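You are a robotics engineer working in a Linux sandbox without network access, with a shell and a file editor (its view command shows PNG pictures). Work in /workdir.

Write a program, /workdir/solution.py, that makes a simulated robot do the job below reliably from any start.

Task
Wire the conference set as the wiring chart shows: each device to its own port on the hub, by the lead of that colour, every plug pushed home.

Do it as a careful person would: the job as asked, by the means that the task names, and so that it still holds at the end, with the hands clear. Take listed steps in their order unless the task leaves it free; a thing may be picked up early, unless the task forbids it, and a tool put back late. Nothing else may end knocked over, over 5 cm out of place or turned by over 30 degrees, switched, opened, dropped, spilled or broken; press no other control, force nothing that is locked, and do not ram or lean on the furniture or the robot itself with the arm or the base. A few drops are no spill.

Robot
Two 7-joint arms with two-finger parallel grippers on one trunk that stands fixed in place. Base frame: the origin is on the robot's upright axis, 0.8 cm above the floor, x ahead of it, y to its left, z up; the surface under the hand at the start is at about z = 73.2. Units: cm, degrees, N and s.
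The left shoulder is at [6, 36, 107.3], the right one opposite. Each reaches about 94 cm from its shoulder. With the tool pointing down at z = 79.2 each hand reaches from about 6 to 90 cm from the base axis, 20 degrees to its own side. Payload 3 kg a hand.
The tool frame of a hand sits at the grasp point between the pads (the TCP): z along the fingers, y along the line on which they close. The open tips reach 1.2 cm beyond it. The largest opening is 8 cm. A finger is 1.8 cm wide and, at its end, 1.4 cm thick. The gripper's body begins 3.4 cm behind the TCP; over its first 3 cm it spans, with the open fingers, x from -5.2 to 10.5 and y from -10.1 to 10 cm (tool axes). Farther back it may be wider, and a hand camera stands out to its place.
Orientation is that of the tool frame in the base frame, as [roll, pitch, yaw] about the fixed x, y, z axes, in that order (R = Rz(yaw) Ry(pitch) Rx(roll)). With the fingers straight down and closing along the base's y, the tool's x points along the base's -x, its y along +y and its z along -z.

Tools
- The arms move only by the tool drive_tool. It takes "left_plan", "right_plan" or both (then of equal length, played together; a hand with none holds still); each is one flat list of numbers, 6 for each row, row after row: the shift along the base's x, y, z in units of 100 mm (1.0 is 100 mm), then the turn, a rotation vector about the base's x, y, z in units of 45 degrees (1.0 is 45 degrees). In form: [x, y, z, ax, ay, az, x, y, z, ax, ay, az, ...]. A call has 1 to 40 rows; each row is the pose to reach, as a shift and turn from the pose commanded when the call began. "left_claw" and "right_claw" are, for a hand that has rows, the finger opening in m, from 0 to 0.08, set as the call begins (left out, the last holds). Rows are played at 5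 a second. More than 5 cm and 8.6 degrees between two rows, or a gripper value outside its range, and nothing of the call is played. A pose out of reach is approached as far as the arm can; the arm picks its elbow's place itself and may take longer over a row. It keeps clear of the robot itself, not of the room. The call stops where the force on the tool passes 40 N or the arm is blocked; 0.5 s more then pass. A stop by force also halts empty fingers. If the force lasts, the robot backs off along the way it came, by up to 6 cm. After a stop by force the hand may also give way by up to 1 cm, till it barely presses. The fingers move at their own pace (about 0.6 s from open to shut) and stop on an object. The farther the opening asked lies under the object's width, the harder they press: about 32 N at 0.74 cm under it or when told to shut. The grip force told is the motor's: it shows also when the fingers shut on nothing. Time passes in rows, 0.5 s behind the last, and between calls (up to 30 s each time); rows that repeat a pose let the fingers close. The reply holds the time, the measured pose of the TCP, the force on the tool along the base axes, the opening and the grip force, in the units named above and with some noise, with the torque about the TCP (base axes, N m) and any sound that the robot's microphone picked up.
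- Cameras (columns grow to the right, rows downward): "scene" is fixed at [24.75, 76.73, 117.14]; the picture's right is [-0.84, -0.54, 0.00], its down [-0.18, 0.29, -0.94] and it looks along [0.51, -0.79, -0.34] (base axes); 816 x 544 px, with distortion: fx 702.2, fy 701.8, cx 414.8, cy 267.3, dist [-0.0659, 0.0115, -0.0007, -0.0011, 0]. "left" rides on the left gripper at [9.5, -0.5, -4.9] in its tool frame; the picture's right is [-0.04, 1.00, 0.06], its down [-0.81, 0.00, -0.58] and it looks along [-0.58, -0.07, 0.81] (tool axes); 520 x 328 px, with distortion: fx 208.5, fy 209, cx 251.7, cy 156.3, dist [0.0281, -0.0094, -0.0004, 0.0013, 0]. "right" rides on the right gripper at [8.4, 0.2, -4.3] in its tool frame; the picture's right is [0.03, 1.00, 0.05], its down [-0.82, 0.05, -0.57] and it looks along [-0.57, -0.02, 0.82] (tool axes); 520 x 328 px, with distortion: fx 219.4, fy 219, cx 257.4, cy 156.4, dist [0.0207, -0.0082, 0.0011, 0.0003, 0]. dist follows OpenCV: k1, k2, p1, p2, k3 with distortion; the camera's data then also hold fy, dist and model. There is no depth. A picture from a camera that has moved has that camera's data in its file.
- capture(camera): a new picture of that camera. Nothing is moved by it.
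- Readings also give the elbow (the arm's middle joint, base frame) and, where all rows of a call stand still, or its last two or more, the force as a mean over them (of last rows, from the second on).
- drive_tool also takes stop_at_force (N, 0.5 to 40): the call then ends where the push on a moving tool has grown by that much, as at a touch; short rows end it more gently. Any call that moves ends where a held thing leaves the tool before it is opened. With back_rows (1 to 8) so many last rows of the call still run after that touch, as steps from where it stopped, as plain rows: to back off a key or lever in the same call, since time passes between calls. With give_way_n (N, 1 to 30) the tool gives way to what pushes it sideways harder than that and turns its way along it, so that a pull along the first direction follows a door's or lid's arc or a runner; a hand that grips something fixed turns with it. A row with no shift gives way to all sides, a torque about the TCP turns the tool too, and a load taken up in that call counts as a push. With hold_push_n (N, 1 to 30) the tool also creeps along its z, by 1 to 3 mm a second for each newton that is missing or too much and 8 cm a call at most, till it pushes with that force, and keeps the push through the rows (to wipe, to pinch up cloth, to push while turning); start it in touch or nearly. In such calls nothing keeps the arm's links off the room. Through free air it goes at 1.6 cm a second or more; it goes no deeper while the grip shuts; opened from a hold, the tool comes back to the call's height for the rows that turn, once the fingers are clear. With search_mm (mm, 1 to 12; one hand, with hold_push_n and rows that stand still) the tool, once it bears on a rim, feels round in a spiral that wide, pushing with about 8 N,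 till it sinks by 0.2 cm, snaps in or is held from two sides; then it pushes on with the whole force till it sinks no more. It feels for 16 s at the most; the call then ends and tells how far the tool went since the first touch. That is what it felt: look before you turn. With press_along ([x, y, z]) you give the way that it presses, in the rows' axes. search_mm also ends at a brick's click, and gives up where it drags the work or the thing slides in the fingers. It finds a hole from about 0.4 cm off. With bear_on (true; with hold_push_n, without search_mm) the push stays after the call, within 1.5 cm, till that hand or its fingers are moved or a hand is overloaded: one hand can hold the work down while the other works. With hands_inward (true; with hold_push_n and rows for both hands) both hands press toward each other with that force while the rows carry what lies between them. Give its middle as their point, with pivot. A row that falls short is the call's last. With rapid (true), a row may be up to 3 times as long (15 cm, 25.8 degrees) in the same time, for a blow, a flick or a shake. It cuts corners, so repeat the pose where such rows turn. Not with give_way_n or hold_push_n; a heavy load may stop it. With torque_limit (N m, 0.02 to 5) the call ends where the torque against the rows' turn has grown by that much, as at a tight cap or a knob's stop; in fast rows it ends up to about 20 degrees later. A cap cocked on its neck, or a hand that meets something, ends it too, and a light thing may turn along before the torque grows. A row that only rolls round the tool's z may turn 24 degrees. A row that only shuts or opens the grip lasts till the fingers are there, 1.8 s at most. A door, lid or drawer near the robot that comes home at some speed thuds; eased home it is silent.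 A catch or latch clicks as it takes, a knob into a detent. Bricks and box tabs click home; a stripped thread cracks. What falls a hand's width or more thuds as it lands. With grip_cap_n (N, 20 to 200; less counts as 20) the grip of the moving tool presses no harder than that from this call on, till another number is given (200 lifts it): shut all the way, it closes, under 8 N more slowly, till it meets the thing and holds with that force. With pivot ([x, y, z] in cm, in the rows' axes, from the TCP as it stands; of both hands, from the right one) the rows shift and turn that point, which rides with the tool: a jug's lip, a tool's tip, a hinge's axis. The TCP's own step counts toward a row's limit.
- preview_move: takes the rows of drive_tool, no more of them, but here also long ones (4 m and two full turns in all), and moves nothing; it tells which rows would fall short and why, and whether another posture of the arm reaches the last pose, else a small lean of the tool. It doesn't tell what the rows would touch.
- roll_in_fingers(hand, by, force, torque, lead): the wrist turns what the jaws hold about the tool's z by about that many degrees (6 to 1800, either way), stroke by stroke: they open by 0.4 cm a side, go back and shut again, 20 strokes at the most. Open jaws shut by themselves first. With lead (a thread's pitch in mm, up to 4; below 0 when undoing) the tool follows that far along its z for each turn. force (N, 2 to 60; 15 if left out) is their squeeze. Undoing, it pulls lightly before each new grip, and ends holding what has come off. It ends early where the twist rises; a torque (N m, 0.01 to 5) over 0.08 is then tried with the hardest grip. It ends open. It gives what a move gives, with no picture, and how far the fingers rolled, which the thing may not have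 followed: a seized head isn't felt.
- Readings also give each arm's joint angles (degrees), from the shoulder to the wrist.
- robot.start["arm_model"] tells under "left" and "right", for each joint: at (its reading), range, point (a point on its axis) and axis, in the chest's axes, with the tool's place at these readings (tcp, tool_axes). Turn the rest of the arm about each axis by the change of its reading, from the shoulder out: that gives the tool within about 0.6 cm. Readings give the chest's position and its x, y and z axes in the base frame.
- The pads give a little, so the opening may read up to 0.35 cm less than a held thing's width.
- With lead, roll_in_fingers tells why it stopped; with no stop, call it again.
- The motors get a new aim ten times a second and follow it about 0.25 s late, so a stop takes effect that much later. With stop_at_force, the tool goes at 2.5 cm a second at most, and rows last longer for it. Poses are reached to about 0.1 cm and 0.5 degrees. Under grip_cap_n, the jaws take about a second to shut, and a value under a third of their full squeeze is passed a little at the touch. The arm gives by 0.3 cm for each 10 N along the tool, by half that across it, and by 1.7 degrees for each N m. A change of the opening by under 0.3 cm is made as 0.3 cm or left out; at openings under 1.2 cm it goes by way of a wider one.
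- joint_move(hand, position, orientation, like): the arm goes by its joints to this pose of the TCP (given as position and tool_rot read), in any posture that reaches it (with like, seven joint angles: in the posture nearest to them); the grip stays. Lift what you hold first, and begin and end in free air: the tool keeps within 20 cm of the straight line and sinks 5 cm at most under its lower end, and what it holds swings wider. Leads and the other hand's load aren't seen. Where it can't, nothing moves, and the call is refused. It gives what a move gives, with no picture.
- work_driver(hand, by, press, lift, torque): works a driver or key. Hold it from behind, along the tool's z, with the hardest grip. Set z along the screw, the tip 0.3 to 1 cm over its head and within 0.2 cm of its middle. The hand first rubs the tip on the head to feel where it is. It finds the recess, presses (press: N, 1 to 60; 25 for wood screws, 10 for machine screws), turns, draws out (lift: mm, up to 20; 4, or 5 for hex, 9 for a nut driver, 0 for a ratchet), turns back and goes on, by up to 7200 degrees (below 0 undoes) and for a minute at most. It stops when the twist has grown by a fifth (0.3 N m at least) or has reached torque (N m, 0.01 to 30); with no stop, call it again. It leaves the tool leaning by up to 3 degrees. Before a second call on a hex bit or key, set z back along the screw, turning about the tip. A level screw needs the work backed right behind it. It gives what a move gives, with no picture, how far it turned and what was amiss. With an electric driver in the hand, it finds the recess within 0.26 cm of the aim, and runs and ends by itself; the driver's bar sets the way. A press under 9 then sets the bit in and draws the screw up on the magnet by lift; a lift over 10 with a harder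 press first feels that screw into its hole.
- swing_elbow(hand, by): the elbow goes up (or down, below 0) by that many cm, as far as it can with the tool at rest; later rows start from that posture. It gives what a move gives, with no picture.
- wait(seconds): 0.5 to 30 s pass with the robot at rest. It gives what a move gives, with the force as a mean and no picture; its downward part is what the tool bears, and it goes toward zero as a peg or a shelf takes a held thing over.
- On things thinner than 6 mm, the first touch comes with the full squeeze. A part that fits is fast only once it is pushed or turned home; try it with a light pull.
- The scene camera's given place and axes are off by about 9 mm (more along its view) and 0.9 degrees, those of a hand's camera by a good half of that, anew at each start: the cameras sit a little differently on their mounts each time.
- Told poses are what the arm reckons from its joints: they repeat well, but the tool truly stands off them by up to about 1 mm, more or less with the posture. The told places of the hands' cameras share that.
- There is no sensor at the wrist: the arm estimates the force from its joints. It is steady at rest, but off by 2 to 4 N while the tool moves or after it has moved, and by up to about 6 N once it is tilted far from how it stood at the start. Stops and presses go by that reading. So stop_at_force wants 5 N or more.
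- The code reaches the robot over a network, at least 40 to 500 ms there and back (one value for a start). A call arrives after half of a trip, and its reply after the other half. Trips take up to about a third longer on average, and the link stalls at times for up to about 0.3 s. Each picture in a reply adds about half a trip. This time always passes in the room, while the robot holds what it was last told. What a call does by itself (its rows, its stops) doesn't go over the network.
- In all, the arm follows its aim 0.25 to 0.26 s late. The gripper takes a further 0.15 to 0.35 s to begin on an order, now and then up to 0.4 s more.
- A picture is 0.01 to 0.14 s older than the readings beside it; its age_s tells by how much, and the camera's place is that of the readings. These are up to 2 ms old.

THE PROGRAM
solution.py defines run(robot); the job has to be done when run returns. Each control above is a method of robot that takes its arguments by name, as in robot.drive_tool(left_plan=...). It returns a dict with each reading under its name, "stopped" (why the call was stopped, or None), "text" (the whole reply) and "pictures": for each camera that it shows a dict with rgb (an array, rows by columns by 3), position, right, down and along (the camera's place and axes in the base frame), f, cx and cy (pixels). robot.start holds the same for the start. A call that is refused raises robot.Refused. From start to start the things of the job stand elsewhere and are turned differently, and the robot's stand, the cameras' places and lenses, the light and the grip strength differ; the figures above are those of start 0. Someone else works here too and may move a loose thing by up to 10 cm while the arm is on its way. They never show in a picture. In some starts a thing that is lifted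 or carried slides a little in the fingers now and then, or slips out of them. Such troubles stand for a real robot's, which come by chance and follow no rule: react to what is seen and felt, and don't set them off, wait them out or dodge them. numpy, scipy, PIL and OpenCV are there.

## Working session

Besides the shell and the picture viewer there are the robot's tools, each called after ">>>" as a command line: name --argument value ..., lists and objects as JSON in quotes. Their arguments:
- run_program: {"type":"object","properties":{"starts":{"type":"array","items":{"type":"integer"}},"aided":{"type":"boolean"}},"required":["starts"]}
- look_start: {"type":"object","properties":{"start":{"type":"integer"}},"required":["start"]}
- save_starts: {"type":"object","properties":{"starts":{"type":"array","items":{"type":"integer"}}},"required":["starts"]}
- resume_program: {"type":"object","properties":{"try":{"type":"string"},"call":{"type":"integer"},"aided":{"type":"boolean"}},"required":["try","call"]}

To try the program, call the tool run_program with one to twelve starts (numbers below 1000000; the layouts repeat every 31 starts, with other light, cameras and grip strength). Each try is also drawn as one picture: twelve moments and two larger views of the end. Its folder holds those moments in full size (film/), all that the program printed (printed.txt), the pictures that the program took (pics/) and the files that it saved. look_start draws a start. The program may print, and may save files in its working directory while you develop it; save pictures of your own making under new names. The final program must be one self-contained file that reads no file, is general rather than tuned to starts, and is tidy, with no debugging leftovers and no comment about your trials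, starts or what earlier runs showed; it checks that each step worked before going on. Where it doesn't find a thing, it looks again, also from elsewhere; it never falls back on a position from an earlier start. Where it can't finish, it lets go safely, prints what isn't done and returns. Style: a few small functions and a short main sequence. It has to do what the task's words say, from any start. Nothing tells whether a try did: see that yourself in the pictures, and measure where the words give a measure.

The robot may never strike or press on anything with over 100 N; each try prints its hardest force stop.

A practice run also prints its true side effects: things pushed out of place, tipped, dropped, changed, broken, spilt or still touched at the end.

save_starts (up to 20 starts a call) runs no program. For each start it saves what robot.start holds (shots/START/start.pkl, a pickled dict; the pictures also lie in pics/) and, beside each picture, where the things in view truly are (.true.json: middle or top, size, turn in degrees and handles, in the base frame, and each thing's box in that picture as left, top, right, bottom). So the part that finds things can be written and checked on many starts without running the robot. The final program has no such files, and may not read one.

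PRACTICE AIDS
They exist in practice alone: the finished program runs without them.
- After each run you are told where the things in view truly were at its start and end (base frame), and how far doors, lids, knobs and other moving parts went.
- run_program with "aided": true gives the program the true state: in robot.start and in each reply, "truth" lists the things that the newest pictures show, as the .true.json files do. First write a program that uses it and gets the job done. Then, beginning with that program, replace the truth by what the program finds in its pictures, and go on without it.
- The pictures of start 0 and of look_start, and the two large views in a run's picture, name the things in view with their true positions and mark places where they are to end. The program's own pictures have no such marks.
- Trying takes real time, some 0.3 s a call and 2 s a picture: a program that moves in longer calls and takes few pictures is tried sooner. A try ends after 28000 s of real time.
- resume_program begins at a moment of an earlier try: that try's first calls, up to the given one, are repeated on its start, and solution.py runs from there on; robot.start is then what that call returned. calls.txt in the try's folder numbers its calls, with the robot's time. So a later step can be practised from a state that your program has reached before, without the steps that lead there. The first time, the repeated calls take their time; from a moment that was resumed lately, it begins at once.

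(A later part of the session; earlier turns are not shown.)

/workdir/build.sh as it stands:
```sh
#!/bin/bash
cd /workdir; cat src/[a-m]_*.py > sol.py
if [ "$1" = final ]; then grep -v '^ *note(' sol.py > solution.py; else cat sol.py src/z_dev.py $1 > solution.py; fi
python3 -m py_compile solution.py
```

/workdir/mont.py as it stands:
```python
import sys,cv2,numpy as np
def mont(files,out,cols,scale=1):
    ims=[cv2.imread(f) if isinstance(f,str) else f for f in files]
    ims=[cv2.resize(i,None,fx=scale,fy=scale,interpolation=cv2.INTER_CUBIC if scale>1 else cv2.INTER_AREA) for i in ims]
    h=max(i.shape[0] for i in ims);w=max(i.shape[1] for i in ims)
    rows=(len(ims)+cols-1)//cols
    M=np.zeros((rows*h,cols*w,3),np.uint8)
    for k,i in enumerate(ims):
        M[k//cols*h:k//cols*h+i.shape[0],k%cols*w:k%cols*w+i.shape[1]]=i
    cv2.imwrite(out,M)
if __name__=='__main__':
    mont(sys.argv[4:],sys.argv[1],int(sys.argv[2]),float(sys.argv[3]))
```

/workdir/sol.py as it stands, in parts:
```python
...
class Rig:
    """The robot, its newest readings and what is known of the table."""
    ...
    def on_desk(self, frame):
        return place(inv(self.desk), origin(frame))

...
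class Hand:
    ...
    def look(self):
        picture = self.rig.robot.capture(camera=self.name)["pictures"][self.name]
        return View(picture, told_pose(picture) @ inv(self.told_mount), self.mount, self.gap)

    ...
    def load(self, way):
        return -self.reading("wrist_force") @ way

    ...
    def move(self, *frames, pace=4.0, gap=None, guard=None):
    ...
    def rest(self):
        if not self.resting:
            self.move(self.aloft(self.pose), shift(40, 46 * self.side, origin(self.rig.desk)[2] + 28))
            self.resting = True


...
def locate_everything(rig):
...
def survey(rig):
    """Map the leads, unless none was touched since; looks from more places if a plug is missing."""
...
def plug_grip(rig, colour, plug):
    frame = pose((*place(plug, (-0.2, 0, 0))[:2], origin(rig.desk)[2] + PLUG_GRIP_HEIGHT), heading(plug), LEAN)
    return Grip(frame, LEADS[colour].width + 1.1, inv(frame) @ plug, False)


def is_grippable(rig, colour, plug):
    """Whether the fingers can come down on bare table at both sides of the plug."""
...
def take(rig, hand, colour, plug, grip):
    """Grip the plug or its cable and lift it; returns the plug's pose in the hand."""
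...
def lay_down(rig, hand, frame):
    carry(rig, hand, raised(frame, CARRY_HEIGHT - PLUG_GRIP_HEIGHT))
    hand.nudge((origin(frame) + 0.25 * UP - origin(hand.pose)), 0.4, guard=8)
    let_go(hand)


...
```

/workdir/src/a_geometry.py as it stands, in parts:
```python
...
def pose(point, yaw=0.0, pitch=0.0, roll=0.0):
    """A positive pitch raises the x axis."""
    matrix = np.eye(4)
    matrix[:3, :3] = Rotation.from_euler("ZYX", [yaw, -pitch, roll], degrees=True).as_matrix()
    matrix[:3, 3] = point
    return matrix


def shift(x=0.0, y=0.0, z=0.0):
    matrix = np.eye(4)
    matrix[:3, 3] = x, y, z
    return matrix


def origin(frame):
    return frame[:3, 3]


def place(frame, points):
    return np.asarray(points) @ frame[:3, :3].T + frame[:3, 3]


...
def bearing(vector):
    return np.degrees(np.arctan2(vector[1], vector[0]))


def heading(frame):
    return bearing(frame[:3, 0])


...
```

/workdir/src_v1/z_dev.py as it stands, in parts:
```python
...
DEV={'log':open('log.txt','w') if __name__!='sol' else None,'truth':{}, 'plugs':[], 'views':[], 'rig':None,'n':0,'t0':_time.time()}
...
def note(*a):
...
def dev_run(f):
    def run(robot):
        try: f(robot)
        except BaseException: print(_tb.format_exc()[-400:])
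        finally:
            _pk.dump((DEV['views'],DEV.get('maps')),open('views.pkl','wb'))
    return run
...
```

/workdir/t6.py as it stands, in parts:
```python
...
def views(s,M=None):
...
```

```bash
cd /workdir; cat > lg.sh <<'E'
#!/bin/bash
# lg.sh run [from] [to]
awk -v a=${2:-0} -v b=${3:-99999} '$1>=a && $1<=b' runs/$1/log.txt | grep -v seated | sed -E 's/ -?0\.[01] -?0\.[01]>/>/g; s/  +/ /g; s/\[ /[/g' | grep -Ev "${SKIP:-XXXX}" | cut -c1-${W:-170}
E
chmod +x lg.sh; ./lg.sh 013_start31 0 1200
```

```text
 55 #16 box hub <22.63 -0.05 -0.06|-1.3> 0.79 0.98 ERR <0.08 0.01 0.02|-0.3>
 68 #18 box speaker <24.67 -20.64 -0.09|2.2> 0.96 0.98 ERR <0.16 0.02 -0.07|0.2>
 74 #20 box camera <24.08 -33.64 -0.05|-14.6> 0.91 0.96 ERR <0.03 0.02 -0.03|-1.6>
 83 #22 box power <22.07 33.85 0.03|-1.3> 0.89 0.93 ERR <-0.04 0.00 0.04|-3.3>
 88 #24 box network <23.96 18.24 0.02|4.4> 0.97 0.98 ERR <0.03 0.00 0.04|0.4>
 123 #24 push power 24.89 [-20.6 3.1 -1.2]
 130 #26 box power <24.85 34.15 0.04|-2.0> 0.90 0.95 ERR <0.01 0.04 0.06|-2.0>
 153 #26 push network 24.85 [-18.7 1.6 -0.5]
 159 #28 box network <25.02 18.70 -0.01|0.4> 0.96 0.98 ERR <0.20 0.02 0.01|0.4>
 188 #28 push hub 24.84 [-26.9 5.2 -0.3]
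 194 #30 box hub <24.96 -0.27 -0.00|0.2> 0.80 0.97 ERR <0.14 0.04 0.01|0.2>
 218 #30 push speaker 24.75 [-19.6 2.6 1.3]
 225 #32 box speaker <24.94 -20.34 -0.09|-0.7> 0.95 0.98 ERR <0.15 -0.02 -0.07|-0.7>
 240 #32 push camera 23.30 [-18.1 0.2 7.1]
 246 #34 box camera <24.24 -33.93 -0.07|-12.3> 0.92 0.97 ERR <0.08 0.01 -0.05|-0.3>
 261 #38 map 1
 261 #38 loose bla [13 -8] -82 bla [8 27] 98 yel [17 -8] 92 yel [18 -43] -87 blu [4 -2] 87 blu [3 -37] -92 red [18 40] 91 red [19 5] -89
 261 #38 relocate red <19.15 4.81 0.55|-89.1 0.2 -0.0> to <12.00 -27.50 0.55|-64.1>
 267 #39 hover red <19.23 4.82 0.47|-87.7 -0.5 -0.7> 0.92 left True [-5.44 -2.8 0. ] ERR <-0.05 0.17 -0.01|0.3 -0.5 -0.7>
 275 #39 grip 0.31 [19.65 10.84 1.37] [-1.7 -0.7 -1.2]
 308 #43 map 2
 308 #43 loose bla [11 -10] -66 bla [8 26] 83 yel [18 -43] -87 yel [17 -8] 94 blu [4 -2] 87 blu [3 -37] -92 red [16 7] 98 red [5 -20] 134
 308 #43 relocate red <5.49 -20.28 0.55|133.6> to <10.50 -50.00 0.55|133.6>
 314 #44 hover red <5.10 -19.97 0.55|132.1 0.4 0.1> 0.40 right True [-0.63 4.39 -0.67] ERR <-0.31 -0.00 -0.43|179.1 0.4 0.1>
 321 #44 grip 0.29 [9.46 -22.26 1.3 ] [-1.1 -1.4 1.6]
 339 #44 EVENT ['heard: thud'] None <10.01 -33.00 22.03|-0.2 -10.1 -0.0>
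 352 #48 map 3
 352 #48 loose bla [11 -10] -67 bla [8 26] 83 yel [17 -8] 93 yel [18 -43] -84 blu [4 -2] 87 blu [3 -37] -92 red [15 -27] 87 red [13 -60] 164
 352 #48 relocate black <7.90 26.39 0.60|83.2> to <10.50 46.00 0.60|83.2>
 358 #49 hover black <7.97 26.64 0.59|83.3 0.3 -0.1> 0.93 left False [-0.01 0. -0.87] ERR <0.14 -0.03 0.00|-0.7 0.3 -0.1>
 365 #49 grip 1.08 [7.94 26.42 1.43] [-1. -1.4 -1.1]
 394 #53 map 4
 394 #53 loose bla [11 10] -79 bla [11 46] 83 yel [17 -8] 91 yel [18 -43] -88 blu [4 -2] 87 blu [3 -37] -93 red [15 -27] 87 red [13 -60] 163
 403 #54 hover black <10.64 9.70 0.59|-79.6 0.4 -0.1> 0.91 left False [-0.01 -0. -0.87] ERR <0.12 0.06 0.00|-0.6 0.4 -0.1>
 410 #54 grip 1.08 [10.7 9.9 1.42] [-1.3 0.9 -0.5]
 415 #55 port hub <24.96 -0.29 0.01|0.2> 0.97 [0. -0.01 0.01] ERR <0.14 0.03 0.03|0.2>
 415 #55 held black <0.02 0.03 -0.61|0.0 -3.8 -0.1> 0.76 1.08 ERR <0.07 0.00 0.33|0.3 12.7 0.0>
 425 #55 press 0.15 [-17.14 2.31 3.4 ] False
 433 #55 EVENT [] stopped in row 5 (left hand): it sank and bears again, or is held from two sides; the commanded pose is now the measured one <23.09 7.83 4.65|0.0 3.2 0.
 433 #55 search <-0.29 0.05 0.63|-0.2 -0.6 -0.1> False
 438 #55 home <0.18 0.03 0.37|-0.3 -1.4 -0.0> [-18.63 0.33 -0.7 ] True
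 461 #59 map 5
 461 #59 loose bla [11 39] 80 yel [17 -8] 91 yel [18 -43] -84 blu [4 -2] 87 blu [3 -37] -92 red [15 -27] 87 red [13 -60] 163
 470 #60 hover black <10.58 39.02 0.59|79.7 0.4 -0.1> 0.93 left False [-0.01 -0. -0.87] ERR <0.18 -0.04 0.00|-0.3 0.4 -0.1>
 476 #60 grip 1.08 [10.5 38.83 1.44] [0.5 -0.2 1. ]
 481 #61 port power <24.85 34.06 0.05|-2.0> 0.92 [-0. -0.09 0.01] ERR <0.01 -0.05 0.07|-2.0>
 481 #61 held black <-0.01 0.02 -0.83|-0.1 -14.1 -0.2> 0.76 1.08 ERR <0.16 0.03 0.12|0.1 2.1 -0.3>
 497 #61 press 1.05 [-10.82 -0.56 0.8 ] True
 497 #61 home <0.05 0.09 -0.03|0.3> [-10.82 -0.56 0.8 ] True
 518 #65 map 6
 518 #65 loose yel [17 -8] 91 yel [18 -43] -87 blu [4 -2] 87 blu [3 -37] -92 red [15 -27] 87 red [13 -60] 164
 518 #65 relocate yellow <17.15 -8.44 0.64|91.2> to <10.50 40.00 0.64|91.2>
 528 #66 hover yellow <17.33 -8.47 0.58|92.2 0.4 0.0> 0.95 left True [-4.43 0.78 -0.04] ERR <-0.00 -0.22 -0.00|0.2 0.4 0.0>
 536 #66 grip 0.29 [17.41 -12.92 1.36] [-0.5 0.8 -0.3]
 569 #70 map 7
 569 #70 loose yel [15 4] -63 yel [10 40] 87 blu [4 -2] 87 blu [3 -37] -92 red [15 -27] 87 red [13 -60] 164
 569 #70 relocate yellow <15.47 3.62 0.65|-63.2 -0.2 0.1> to <10.50 4.00 0.65|-63.2>
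 578 #71 hover yellow <15.44 3.68 0.64|-69.3 -0.6 -0.2> 0.96 left True [4.12 0.7 -1.24] ERR <-0.05 0.09 0.05|-2.3 -0.6 -0.2>
 586 #71 grip 0.29 [13.89 7.69 1.35] [1.2 -0.3 0.1]
 613 #75 map 8
 613 #75 loose yel [10 4] -73 yel [10 40] 86 blu [4 -2] 87 blu [3 -37] -92 red [15 -27] 87 red [13 -60] 164
 622 #76 hover yellow <10.08 3.72 0.61|-73.2 -2.0 0.3> 0.96 left False [-0. 0. -0.83] ERR <0.06 -0.02 0.02|0.8 -2.0 0.3>
 628 #76 grip 1.43 [10.05 3.92 1.43] [-1. 2. 0.2]
 633 #77 port hub <24.96 -0.30 0.06|0.2> 0.98 [0. -0.01 0.04] ERR <0.14 0.01 0.07|0.2>
 633 #77 held yellow <0.07 0.03 -0.82|0.3 -13.4 0.3> 0.87 1.43 ERR <0.13 0.05 0.07|0.3 2.7 0.5>
 649 #77 press 0.94 [-13.22 0.76 0.6 ] False
 651 #77 home <0.08 0.04 0.00|-0.2 -0.2 -0.0> [-17.6 1.42 2. ] True
 673 #81 map 9
 673 #81 loose yel [10 34] 81 blu [4 -2] 87 blu [3 -37] -92 red [15 -27] 86 red [13 -60] 163
 682 #82 hover yellow <10.45 33.91 0.61|82.7 -2.4 0.4> 0.96 left False [-0. -0. -0.83] ERR <0.13 -0.09 0.02|1.7 -2.4 0.4>
 688 #82 grip 1.43 [10.43 33.67 1.41] [1.3 -0.3 -0.1]
 694 #83 port network <25.02 18.76 0.01|0.4> 0.92 [0. 0.06 0.02] ERR <0.20 0.08 0.03|0.4>
 694 #83 held yellow <0.09 0.02 -0.81|0.4 -15.6 0.4> 0.87 1.43 ERR <0.16 0.06 0.12|-0.1 0.3 -0.1>
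 712 #83 press 1.22 [-12.13 -0.84 1.6 ] True
 712 #83 home <-0.08 -0.02 -0.02|-0.0 -0.4 0.1> [-12.13 -0.84 1.6 ] True
 733 #87 map 10
 733 #87 loose blu [4 -2] 87 blu [3 -37] -93 red [15 -27] 87 red [13 -60] 163
 733 #87 relocate red <14.82 -27.47 0.54|87.2> to <12.00 -27.50 0.54|87.2>
 739 #88 hover red <14.84 -27.68 0.47|86.8 0.8 -0.7> 0.70 right True [-4.31 0.78 -0.16] ERR <-0.30 -0.07 -0.01|0.8 0.8 -0.7>
 747 #88 grip 0.26 [14.7 -31.69 1.26] [-0.7 -0.3 1.4]
 774 #92 map 11
 774 #92 loose blu [4 -2] 87 blu [3 -37] -92 red [11 -28] 113 red [13 -60] -176
 783 #93 hover red <10.88 -27.34 0.56|108.2 1.7 -0.1> 0.46 right False [-0.02 0. -0.92] ERR <0.18 0.53 -0.52|91.2 1.7 -0.1>
 790 #93 grip 1.10 [10.91 -27.47 1.49] [-0.5 -1.6 1.5]
 790 #93 SETBACK the red lead was not gripped as planned
 812 #97 map 12
 812 #97 loose blu [4 -2] 87 blu [3 -37] -92 red [11 -28] 115 red [13 -59] -177
 821 #98 hover red <10.77 -27.35 0.55|121.1 1.8 0.0> 0.36 right False [-0.02 -0. -0.92] ERR <-0.12 0.58 -0.53|104.1 1.8 0.0>
 821 #98 SETBACK the red plug is no longer where it was
 838 #102 map 13
 838 #102 loose blu [4 -2] 87 blu [3 -37] -93 red [11 -28] 118 red [13 -60] -177
 848 #103 hover red <10.82 -27.49 0.54|119.6 1.3 -0.8> 0.40 right False [-0.02 0. -0.92] ERR <-0.11 0.43 -0.54|102.6 1.3 -0.8>
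 848 #103 SETBACK the red plug is no longer where it was
 865 #107 map 14
 865 #107 loose blu [4 -2] 87 blu [3 -37] -92 red [11 -28] 114 red [13 -60] -176
 874 #108 hover red <10.96 -27.35 0.55|113.5 1.4 -0.1> 0.43 right False [-0.02 0. -0.92] ERR <0.06 0.53 -0.53|96.5 1.4 -0.1>
 874 #108 SETBACK the red plug is no longer where it was
 891 #112 map 15
 891 #112 loose blu [4 -2] 87 blu [3 -37] -92 red [11 -28] 114 red [13 -60] -176
 901 #113 hover red <10.86 -27.43 0.55|118.4 1.4 -0.6> 0.37 right False [-0.02 0. -0.92] ERR <-0.06 0.48 -0.54|101.4 1.4 -0.6>
 901 #113 SETBACK the red plug is no longer where it was
 918 #117 map 16
 918 #117 loose blu [4 -2] 87 blu [3 -37] -92 red [11 -28] 116 red [13 -60] -176
 918 #117 relocate red <13.20 -59.52 0.54|-175.6 -0.1 -0.2> to <7.50 -56.00 0.54|-175.6>
 926 #118 hover red <13.49 -59.15 0.51|-176.1 0.4 -0.9> 0.47 right True [-3.81 0.97 -0.23] ERR <0.45 0.14 -0.47|-179.1 0.4 -0.9>
 933 #118 grip 0.26 [17.05 -59.35 1.42] [-1.1 0.6 4.7]
 960 #122 map 17
 960 #122 loose blu [4 -2] 87 blu [3 -37] -93 red [13 -27] 110 red [8 -57] -162
 960 #122 relocate red <7.64 -57.02 0.55|-162.1> to <13.50 -56.00 0.55|172.9>
 968 #123 hover red <7.91 -56.73 0.52|-170.1 1.3 -0.4> 0.62 right True [-3.8 0.88 -0.23] ERR <0.40 0.10 -0.36|175.9 1.3 -0.4>
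 975 #123 grip 0.31 [11.29 -55.74 1.28] [-1. -1.2 1.9]
1002 #127 map 18
1002 #127 loose blu [4 -2] 87 blu [3 -37] -93 red [13 -28] 130 red [13 -57] -167
1015 #128 hover red <13.39 -57.70 0.50|-165.4 -3.4 -0.2> 0.95 right False [-0.02 0. -0.93] ERR <-0.08 0.02 0.01|-179.4 -3.4 -0.2>
1021 #128 grip 1.61 [13.57 -57.63 1.44] [0.5 -0.1 1. ]
1030 #129 port camera <24.23 -34.00 -0.16|-12.3> 0.77 [0. -0.07 -0.09] ERR <0.08 -0.05 -0.14|-0.3>
1032 #130 port camera <24.23 -33.99 -0.19|-12.3> 0.65 [-0. -0.06 -0.12] ERR <0.08 -0.04 -0.18|-0.3>
1035 #131 port camera <24.24 -33.93 -0.11|-12.3> 0.95 [-0. 0. -0.04] ERR <0.08 0.02 -0.09|-0.3>
1035 #131 held red <0.02 -0.01 -0.98|0.1 -16.4 -0.2> 0.91 1.63 ERR <-0.13 0.06 -0.03|178.9 -0.5 -0.2>
1046 #131 press 0.17 [-13.45 -2.26 0.9 ] False
1053 #131 EVENT [] stopped in row 5 (right hand): it sank and bears again, or is held from two sides; the commanded pose is now the measured one <22.50 -34.27 4.20|-12.4 
1053 #131 search <0.16 -0.71 -0.02|0.1 -0.4 0.3> True
1053 #131 home <0.16 -0.71 -0.02|0.1 -0.4 0.3> [-1.84 0.54 0.1 ] True
1074 #135 map 19
1074 #135 loose blu [4 -2] 87 blu [3 -37] -93 red [18 -28] 98
1083 #136 hover blue <4.16 -1.86 0.50|87.6 -2.4 -0.0> 0.93 right False [-0.02 -0. -0.93] ERR <-0.02 -0.06 0.02|0.6 -2.4 -0.0>
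1090 #136 grip 1.61 [4.16 -2.01 1.41] [-0.6 -0.9 2.8]
1095 #137 port hub <24.96 -0.26 -0.10|0.2> 0.97 [0. 0.04 -0.16] ERR <0.14 0.05 -0.09|0.2>
1095 #137 held blue <-0.04 -0.02 -0.95|-0.2 -14.7 -0.0> 0.79 1.61 ERR <0.04 -0.01 0.02|-0.9 1.8 0.2>
1097 #137 SETBACK the right hand fell short
1128 #141 map 20
1128 #141 loose blu [4 -2] 91 blu [3 -35] -94 red [18 -28] 98
1138 #142 hover blue <4.13 -1.65 0.50|92.0 -2.3 -0.1> 0.94 right False [-0.02 0. -0.93] ERR <0.09 -0.06 0.01|0.0 -2.3 -0.1>
1144 #142 grip 1.63 [4.25 -1.87 1.36] [0. 0.3 1.3]
1150 #143 port hub <24.96 -0.30 -0.12|0.2> 0.97 [0. -0.04 -0.02] ERR <0.14 0.01 -0.10|0.2>
1150 #143 held blue <0.01 -0.01 -0.93|0.0 -14.4 -0.1> 0.83 1.63 ERR <-0.01 -0.09 0.02|0.4 1.4 -0.4>
1151 #143 SETBACK the right hand fell short
1183 #147 map 21
1183 #147 loose blu [3 -35] -93 blu [4 -1] 95 red [18 -28] 98
1192 #148 hover blue <4.18 -1.12 0.52|95.1 0.9 0.1> 0.74 right False [-0.02 0. -0.92] ERR <0.09 -0.01 0.04|0.1 0.9 0.1>
1198 #148 grip 1.63 [4.29 -1.35 1.43] [0. 0.3 1.7]
```

```bash
cd /workdir && SKIP="map|hover|grip|held" ./lg.sh 013_start31 1330 9999; python3 mont.py tmp/a.png 2 0.9 runs/013_start31/map{01,02,03,04,10,11,17,18,19,25,26,27}.png
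```

```text
1348 #165 loose blu [4 -1] 98 blu [3 -35] -94 red [18 -28] 98
1369 #167 port hub <24.96 -0.23 -0.12|0.2> 0.96 [0. 0.02 -0.01] ERR <0.14 0.08 -0.10|0.2>
1371 #167 SETBACK the right hand fell short
1403 #171 loose blu [4 -1] 99 blu [3 -34] -94 red [18 -28] 98
1426 #173 port speaker <24.94 -20.39 -0.12|-0.7> 0.96 [0. -0.05 -0.03] ERR <0.15 -0.07 -0.10|-0.7>
1439 #173 press 0.43 [-14.16 -1.57 2.7 ] False
1440 #173 home <-0.11 0.04 0.04|-0.0 -0.4 -0.1> [-12.51 -1.66 3.2 ] True
1462 #177 loose red [18 -28] 97
1481 #182 loose red [18 -28] 97
1481 #182 relocate red <18.24 -27.95 0.55|97.1> to <10.50 -27.50 0.55|97.1>
1523 #187 loose red [28 -41] 132
1542 #192 loose
1542 #192 SETBACK no loose red plug is in sight
1558 #196 loose red [15 -23] -62
1576 #201 loose red [15 -23] -62
1576 #201 relocate red <14.83 -22.98 0.56|-62.4 0.2 0.0> to <7.50 -23.00 0.56|-62.4>
1585 #202 SETBACK the right hand met something
1601 #206 loose red [15 -23] -63
1619 #211 loose red [15 -23] -63
1619 #211 relocate red <14.80 -22.91 0.55|-62.7> to <10.50 -21.50 0.55|-62.7>
1628 #212 SETBACK the right hand met something
1643 #216 loose red [15 -23] -64
1662 #221 loose red [15 -23] -64
1662 #221 relocate red <14.79 -22.88 0.56|-64.1> to <7.50 -23.00 0.56|-64.1>
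1671 #222 SETBACK the right hand met something
1687 #226 loose red [15 -23] -65
1705 #231 loose red [15 -23] -65
1705 #231 relocate red <14.79 -22.81 0.56|-65.4> to <9.00 -21.50 0.56|-65.4>
1714 #232 SETBACK the right hand met something
```

View /workdir/tmp/a.png

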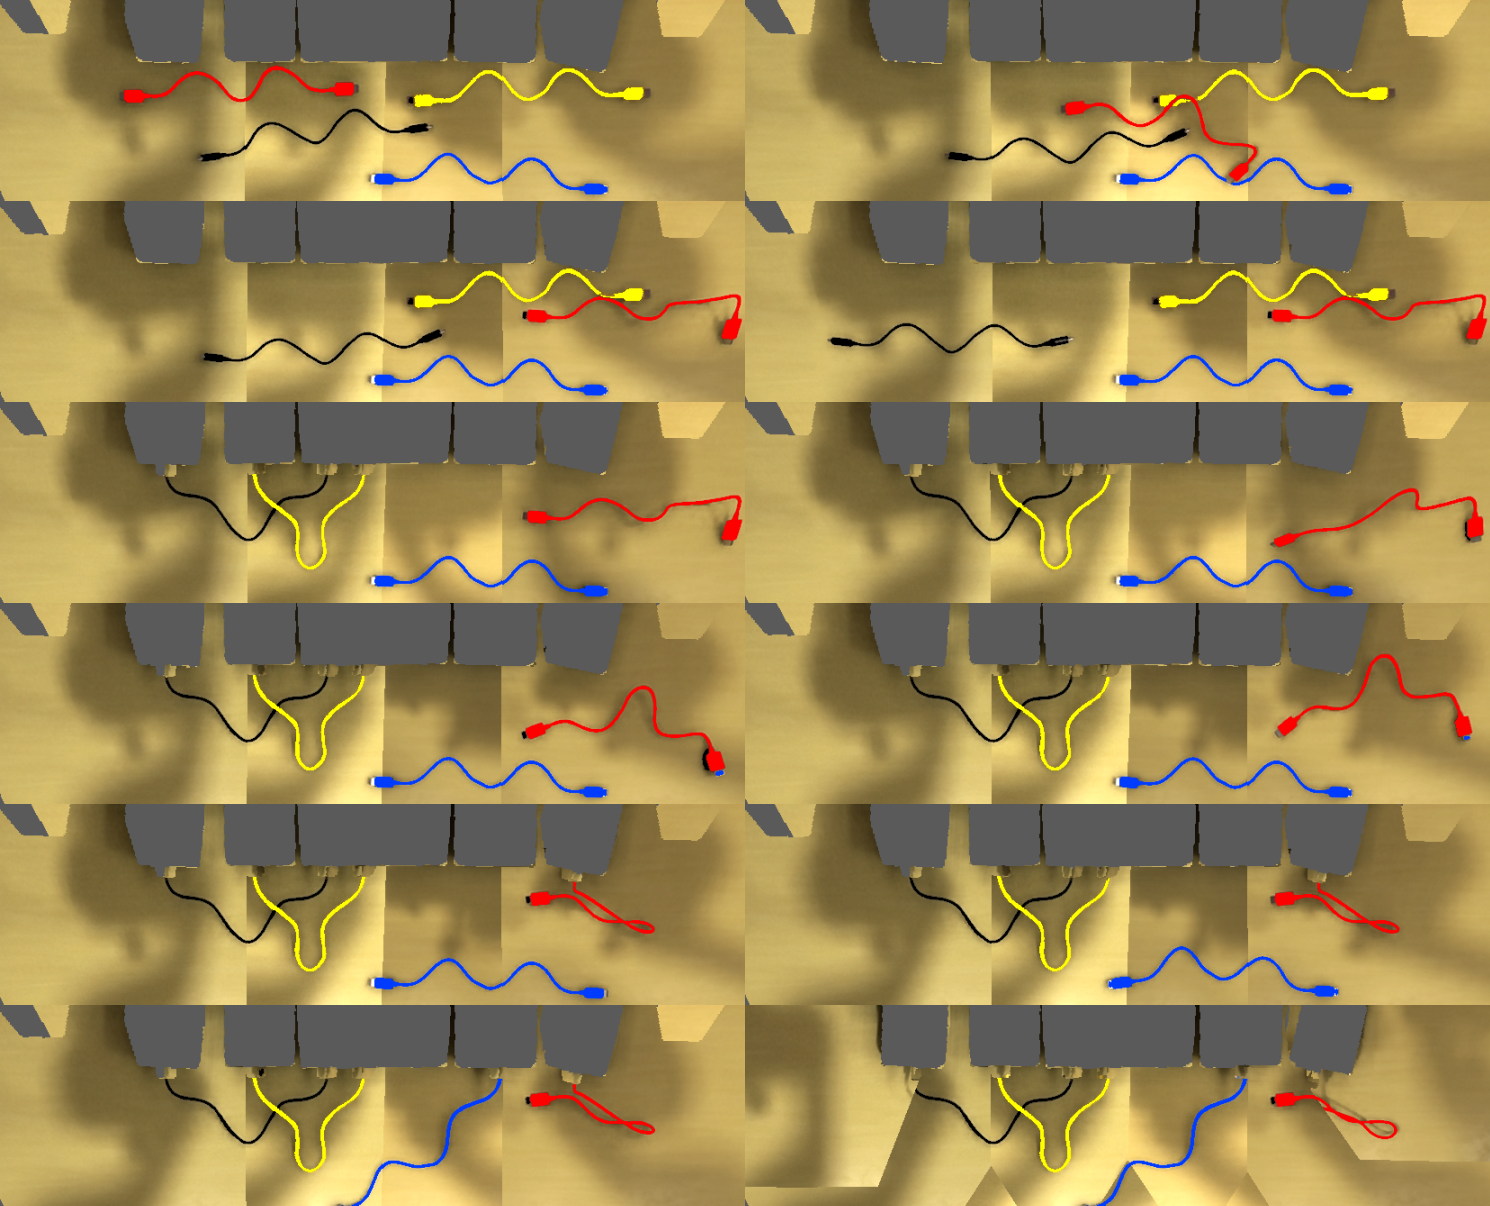

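```bash
cd /workdir && SKIP="map|box|loose|port|press" W=150 ./lg.sh 013_start33 0 1400; python3 mont.py tmp/a.png 2 0.9 runs/013_start33/map{01,02,03,04,05,10,11,12,13,14,15,16}.png
```

```text
 104 #24 EVENT [] stopped in row 2 (left hand): the force on the tool passed its limit at 40 N (the readings are from after the stop); the commanded p
 104 #24 push power 24.80 [0. -0.9 -1.4]
 143 #26 push network 24.90 [-19.4 1. -2.4]
 176 #28 push hub 24.97 [-26.6 -1.2 0.2]
 204 #30 push speaker 25.08 [-18.5 -2.5 0.7]
 231 #32 push camera 25.11 [-17.2 -1. -0.5]
 252 #38 relocate red <15.39 4.53 0.54|-91.5> to <4.50 -39.50 0.54|-66.5>
 258 #39 hover red <15.45 4.71 0.44|-92.0 -0.6 0.2> 0.84 left True [-4.26 -0.78 -0.17] ERR <-0.08 0.15 -0.14|-0.0 -0.6 0.2>
 265 #39 grip 0.28 [15.63 8.72 1.37] [-1.4 0.6 0.3]
 316 #44 hover black <9.26 5.51 0.59|-86.5 0.8 -0.1> 0.93 left False [-0.01 0. -0.87] ERR <0.19 -0.01 -0.09|-0.5 0.8 -0.1>
 322 #44 grip 1.08 [9.17 5.63 1.44] [0.4 1.3 1.1]
 327 #45 held black <0.02 0.02 -0.64|-0.0 -1.1 -0.1> 0.69 1.08 ERR <0.21 -0.04 0.18|-0.1 15.1 -0.1>
 349 #45 home <0.47 -0.06 0.32|0.0 -1.4 0.2> [-23.52 -0.48 3.6 ] False
 391 #50 hover black <3.59 36.96 0.58|96.9 0.9 -0.1> 0.94 left False [-0.01 0. -0.88] ERR <0.08 0.02 -0.10|-0.1 0.9 -0.1>
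 398 #50 grip 1.08 [3.58 36.77 1.44] [-0.8 0.7 -0.2]
 403 #51 held black <0.01 -0.01 -0.90|0.1 -11.7 -0.1> 0.60 1.08 ERR <0.16 -0.01 -0.02|0.3 4.9 -0.2>
 417 #51 home <-0.14 -0.07 0.07|0.2 -0.4 -0.1> [-8.19 0.3 0.5 ] True
 437 #55 relocate yellow <5.71 -4.89 0.65|98.3 0.1 -0.3> to <4.50 14.50 0.65|73.3>
 444 #56 hover yellow <5.76 -4.75 0.62|98.4 -1.5 -0.3> 0.94 right False [-0. 0. -0.83] ERR <0.06 -0.02 -0.06|0.4 -1.5 -0.3>
 451 #56 grip 1.44 [5.78 -4.9 1.49] [1.9 1.1 1.3]
 480 #60 relocate yellow <4.43 14.23 0.65|78.2> to <10.50 40.00 0.65|78.2>
 486 #61 hover yellow <4.45 14.41 0.60|78.7 -2.3 -0.1> 0.94 left False [0. -0. -0.83] ERR <0.10 -0.01 -0.08|0.7 -2.3 -0.1>
 492 #61 grip 1.44 [4.44 14.19 1.48] [-0.3 1.5 -0.1]
 522 #65 relocate blue <22.64 0.86 0.55|-7.9 0.2 -0.1> to <13.50 -2.00 0.55|-7.9>
 532 #66 hover blue <22.66 0.96 0.52|-0.9 -0.1 0.5> 0.84 left True [3.69 -0.86 -1.28] ERR <0.05 0.01 -0.06|5.1 -0.1 0.5>
 539 #66 grip 0.28 [18.78 1.17 1.37] [0.8 1.5 0.9]
 566 #70 relocate blue <18.78 0.79 0.55|3.4> to <13.50 -2.00 0.55|3.4>
 576 #71 hover blue <18.73 0.87 0.51|6.3 -2.5 -0.2> 0.94 left False [-0.02 0. -0.92] ERR <0.14 0.00 -0.07|0.3 -2.5 -0.2>
 582 #71 grip 1.61 [18.47 0.83 1.43] [0.5 0.7 0.3]
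 610 #75 relocate blue <18.77 -0.73 0.55|-0.1> to <13.50 -2.00 0.55|-0.1>
 620 #76 hover blue <18.83 -0.74 0.51|-0.8 -2.2 0.0> 0.93 left False [-0.02 -0. -0.92] ERR <0.14 -0.08 -0.07|0.2 -2.2 0.0>
 627 #76 grip 1.61 [18.62 -0.7 1.47] [-0.6 0.2 0.9]
 653 #80 relocate yellow <5.18 -0.00 0.65|-90.5 -0.1 0.2> to <6.00 5.50 0.65|-90.5>
 662 #81 hover yellow <5.21 0.34 0.58|-91.8 0.4 1.8> 0.89 left True [-4.27 -0.94 -0.06] ERR <-0.31 0.05 -0.10|0.2 0.4 1.8>
 670 #81 grip 0.24 [5.48 4.26 1.35] [-0.5 1.9 0.3]
 697 #85 relocate yellow <5.78 5.06 0.65|-90.9 -0.3 0.2> to <4.50 11.50 0.65|-90.9>
 706 #86 hover yellow <5.73 5.48 0.62|-91.1 -0.2 0.0> 0.83 left True [-3.91 -0.43 -0.11] ERR <-0.38 0.03 -0.06|-0.1 -0.2 0.0>
 714 #86 grip 0.24 [5.93 8.99 1.37] [-1.3 1.5 0.5]
 750 #91 hover yellow <4.10 11.23 0.61|-90.7 -2.4 0.1> 0.95 left False [-0. 0. -0.83] ERR <0.09 -0.03 -0.07|0.3 -2.4 0.1>
 757 #91 grip 1.44 [4.05 11.42 1.45] [-3.2 0. 3.2]
 762 #92 held yellow <0.07 0.02 -0.87|-0.4 -9.1 -0.0> 0.88 1.44 ERR <0.22 0.00 -0.05|0.1 7.3 0.2>
 780 #92 home <0.08 -0.01 -0.02|0.0 -0.2 0.0> [-16.22 2.83 0.8 ] True
 811 #97 hover yellow <11.21 34.57 0.60|73.1 -2.1 0.7> 0.96 left False [-0. 0. -0.83] ERR <0.09 -0.04 -0.08|1.1 -2.1 0.7>
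 818 #97 grip 1.44 [11.08 34.39 1.43] [-0.2 1.1 -0.7]
 824 #98 held yellow <0.07 0.01 -0.86|0.3 -10.6 0.5> 0.84 1.40 ERR <0.20 -0.00 -0.01|-0.3 5.5 0.4>
 841 #98 home <0.04 -0.01 0.06|-0.1 -0.2 -0.0> [-9.82 0.14 1.8 ] True
 862 #102 relocate red <1.98 -20.22 0.54|-58.5 0.2 -0.4> to <10.50 -45.50 0.54|-58.5>
 868 #103 hover red <2.11 -20.33 0.51|-58.4 -2.2 -0.5> 0.89 right False [-0.03 -0. -0.93] ERR <-0.30 -0.05 -0.07|179.6 -2.2 -0.5>
 874 #103 grip 1.61 [2.04 -20.11 1.49] [0.7 0.3 0. ]
 922 #112 relocate blue <17.20 -2.96 0.55|35.9 -0.2 -0.2> to <10.50 -2.00 0.55|35.9>
 932 #113 hover blue <17.26 -2.90 0.51|37.0 -1.6 -0.3> 0.94 left False [-0.02 0. -0.93] ERR <0.13 -0.06 -0.07|-0.0 -1.6 -0.3>
 938 #113 grip 1.61 [17.15 -3.05 1.44] [0.3 -0.4 -0.1]
 985 #122 relocate red <6.51 -8.71 0.55|108.2 -0.2 -0.1> to <13.50 -8.00 0.55|58.2>
 992 #123 hover red <6.51 -8.94 0.56|105.9> 0.90 left True [-4. -0.66 -0.2 ] ERR <0.16 0.00 -0.22|178.9>
1000 #123 grip 0.24 [7.69 -12.54 1.36] [-0.9 0.5 -0.1]
1055 #132 SETBACK the left hand fell short
1097 #141 SETBACK the left hand fell short
1139 #150 SETBACK the left hand fell short
1180 #159 SETBACK the left hand fell short
1221 #168 SETBACK the left hand fell short
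1265 #178 hover red <10.87 -40.73 0.51|-45.2 -2.2 0.1> 0.93 right False [-0.02 0. -0.93] ERR <-0.23 -0.01 -0.07|179.8 -2.2 0.1>
1272 #178 grip 1.61 [10.67 -40.54 1.41] [0.1 0. 0. ]
1277 #179 held red <0.08 0.03 -0.98|0.1 -14.4 0.2> 0.94 1.61 ERR <-0.33 -0.02 -0.05|-179.9 1.5 0.4>
1293 #179 home <0.09 0.03 -0.10|0.0 -0.3 -0.2> [-12.69 -1.32 0.3 ] True
1333 #188 relocate blue <10.86 -1.56 0.55|42.1> to <10.50 -41.00 0.55|42.1>
1340 #189 hover blue <10.91 -1.49 0.53|42.7 -2.8 -0.3> 0.82 right False [-0.02 -0. -0.92] ERR <0.30 -0.02 -0.35|-0.3 -2.8 -0.3>
1346 #189 grip 1.65 [10.86 -1.59 1.41] [-0.2 -0.6 0.6]
1397 #198 relocate blue <8.70 -41.77 0.55|-1.8 0.1 -0.2> to <4.50 -33.50 0.55|-1.8>
```

View /workdir/tmp/a.png

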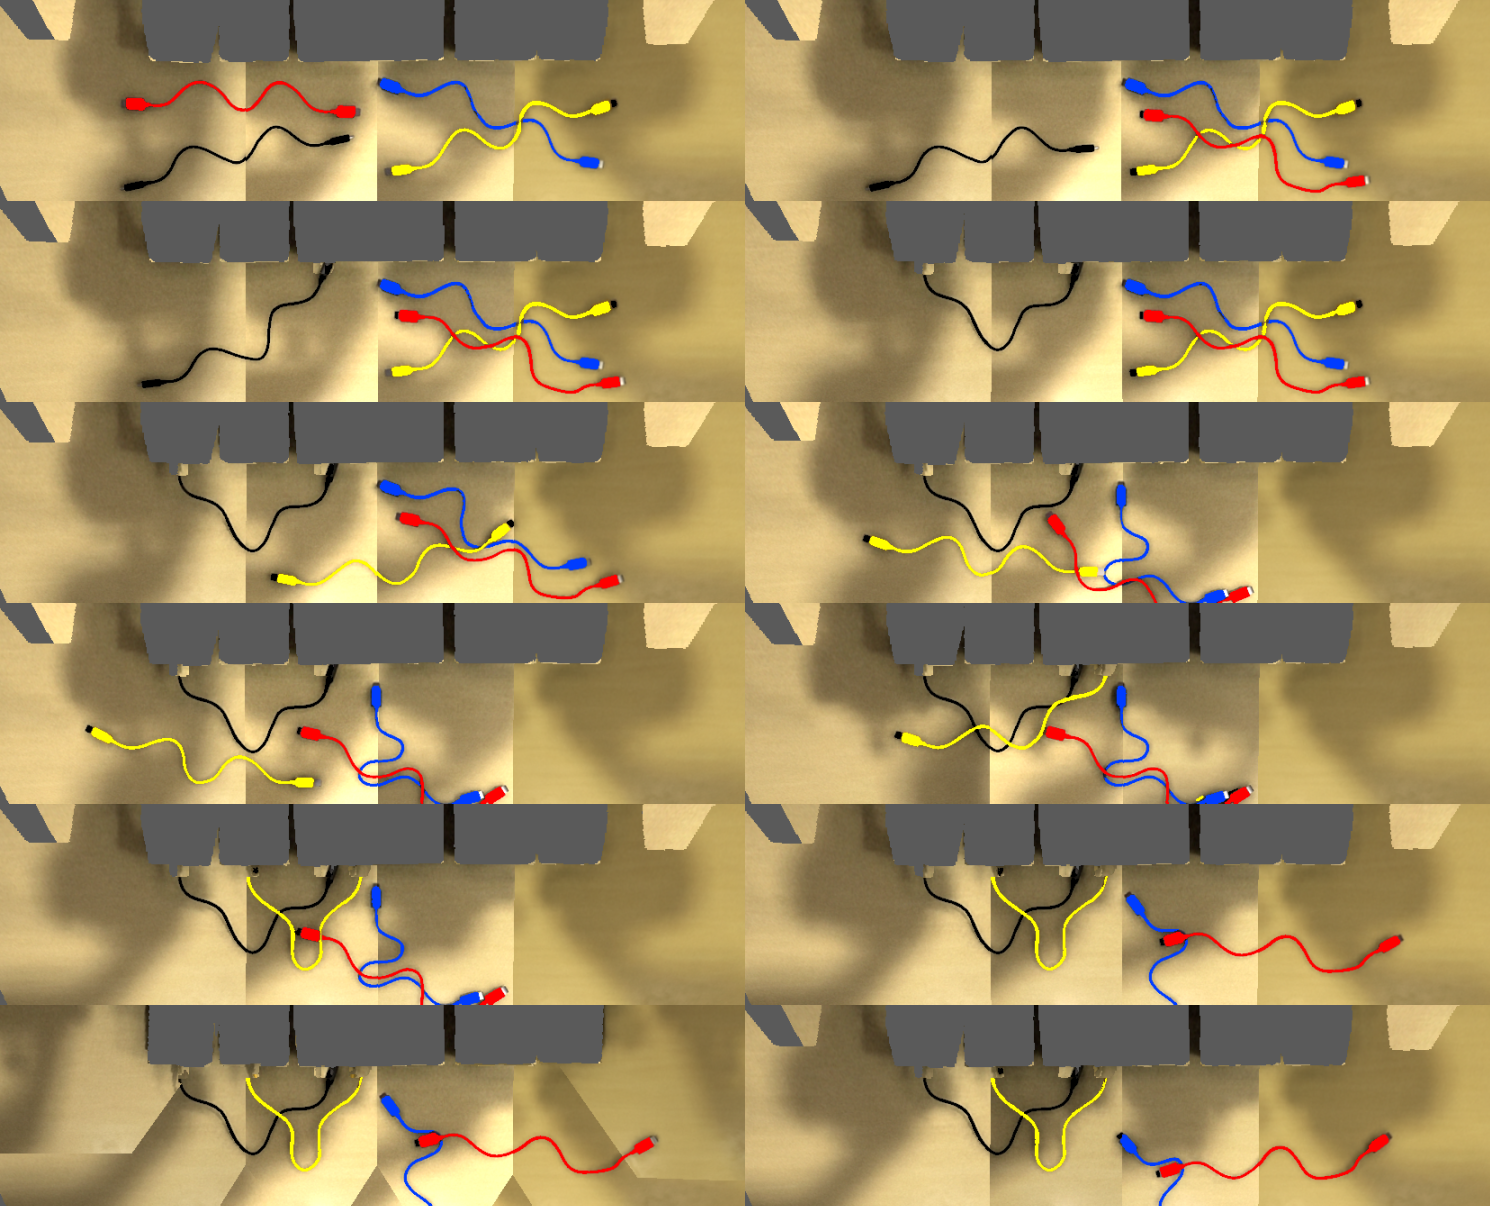

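```bash
cd /workdir && python3 - <<'E'
import pickle
v,m=pickle.load(open('runs/013_start31/views.pkl','rb'))
print([t for t in v[92][5] if 'red plug' in t['name']])
print([t for t in v[127][5] if 'red plug' in t['name']])
E
cat > x4.py <<'E'
def tr(rig,colour):
    out=[]
    for t in DEV['plugs']:
        if colour in t['name']:
            out.append('(%.0f %.0f yaw %.0f h %.1f)'%(*place(inv(rig.desk),t['centre'])[:2],(t['yaw']+90-heading(rig.desk)+180)%360-180,t['foot_top_z'][1]-t['foot_top_z'][0]))
    return ' '.join(out)
def _x(robot):
    rig=Rig(robot); locate_everything(rig); ch=survey(rig)
    for side,hand in zip((1,-1),rig.hands):
        c=[(rig.on_desk(p)[0],colour,p) for colour in ch.loose for p in ch.loose[colour] if side*rig.on_desk(p)[1]>20 and is_grippable(rig,colour,p)]
        if not c: continue
        _,colour,plug=min(c,key=lambda a:a[0])
        if colour=='black': continue
        far=[p for p in ch.loose[colour] if p is not plug][0]
        take(rig,hand,colour,plug,plug_grip(rig,colour,plug)); rig.survey=ch
        h=bearing(origin(plug)-origin(far)); F=pose(origin(far@shift(2)),h)
        for pitch in (14,14,14,45,45,45,65,65,65):
            arc=[F@pose((37*np.cos(np.radians(a)),0,38*np.sin(np.radians(a))),0,min(pitch,a+5)) for a in (10,25,40,55,70,85)]
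            top=F@pose((3*np.cos(np.radians(pitch)),0,47),0,pitch)
            try:
                hand.move(*arc,top,pace=2.5); robot.wait(seconds=2); robot.capture(camera='scene')
                hand.move(*arc[::-1],pace=1.5)
            except Setback as e: note('fail',e); continue
            o=rig.hands[0] if side<0 else rig.hands[1]
            o.move(rig.desk@pose((8,-side*8,24),0,-10)); o.look(); note('lay',colour,pitch,tr(rig,colour),'aim',rig.on_desk(far)[:2]); o.rest()
        lay_down(rig,hand,hand.taken_at)
    print(''.join(l for l in open('log.txt') if ' lay' in l or 'fail' in l or 'EVENT' in l))
run=dev_run(_x)
E
./build.sh x4.py
```

```text
[{'name': 'red plug', 'centre': [62.2, -23.5, 74.4], 'size': [1.7, 1.1, 4.9], 'yaw': -83.0, 'tilt': 79, 'foot_top_z': [73.1, 75.7]}, {'name': 'red plug', 'centre': [58.9, -54.8, 74.3], 'size': [1.7, 1.1, 4.9], 'yaw': -97.0, 'tilt': 90, 'foot_top_z': [73.3, 75.3]}]
[{'name': 'red plug', 'centre': [64.8, -24.4, 73.8], 'size': [1.7, 1.1, 4.9], 'yaw': -151.0, 'tilt': 90, 'foot_top_z': [73.3, 74.4]}, {'name': 'red plug', 'centre': [59.6, -53.3, 73.8], 'size': [1.7, 1.1, 4.9], 'yaw': -86.0, 'tilt': 90, 'foot_top_z': [73.3, 74.4]}]
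```

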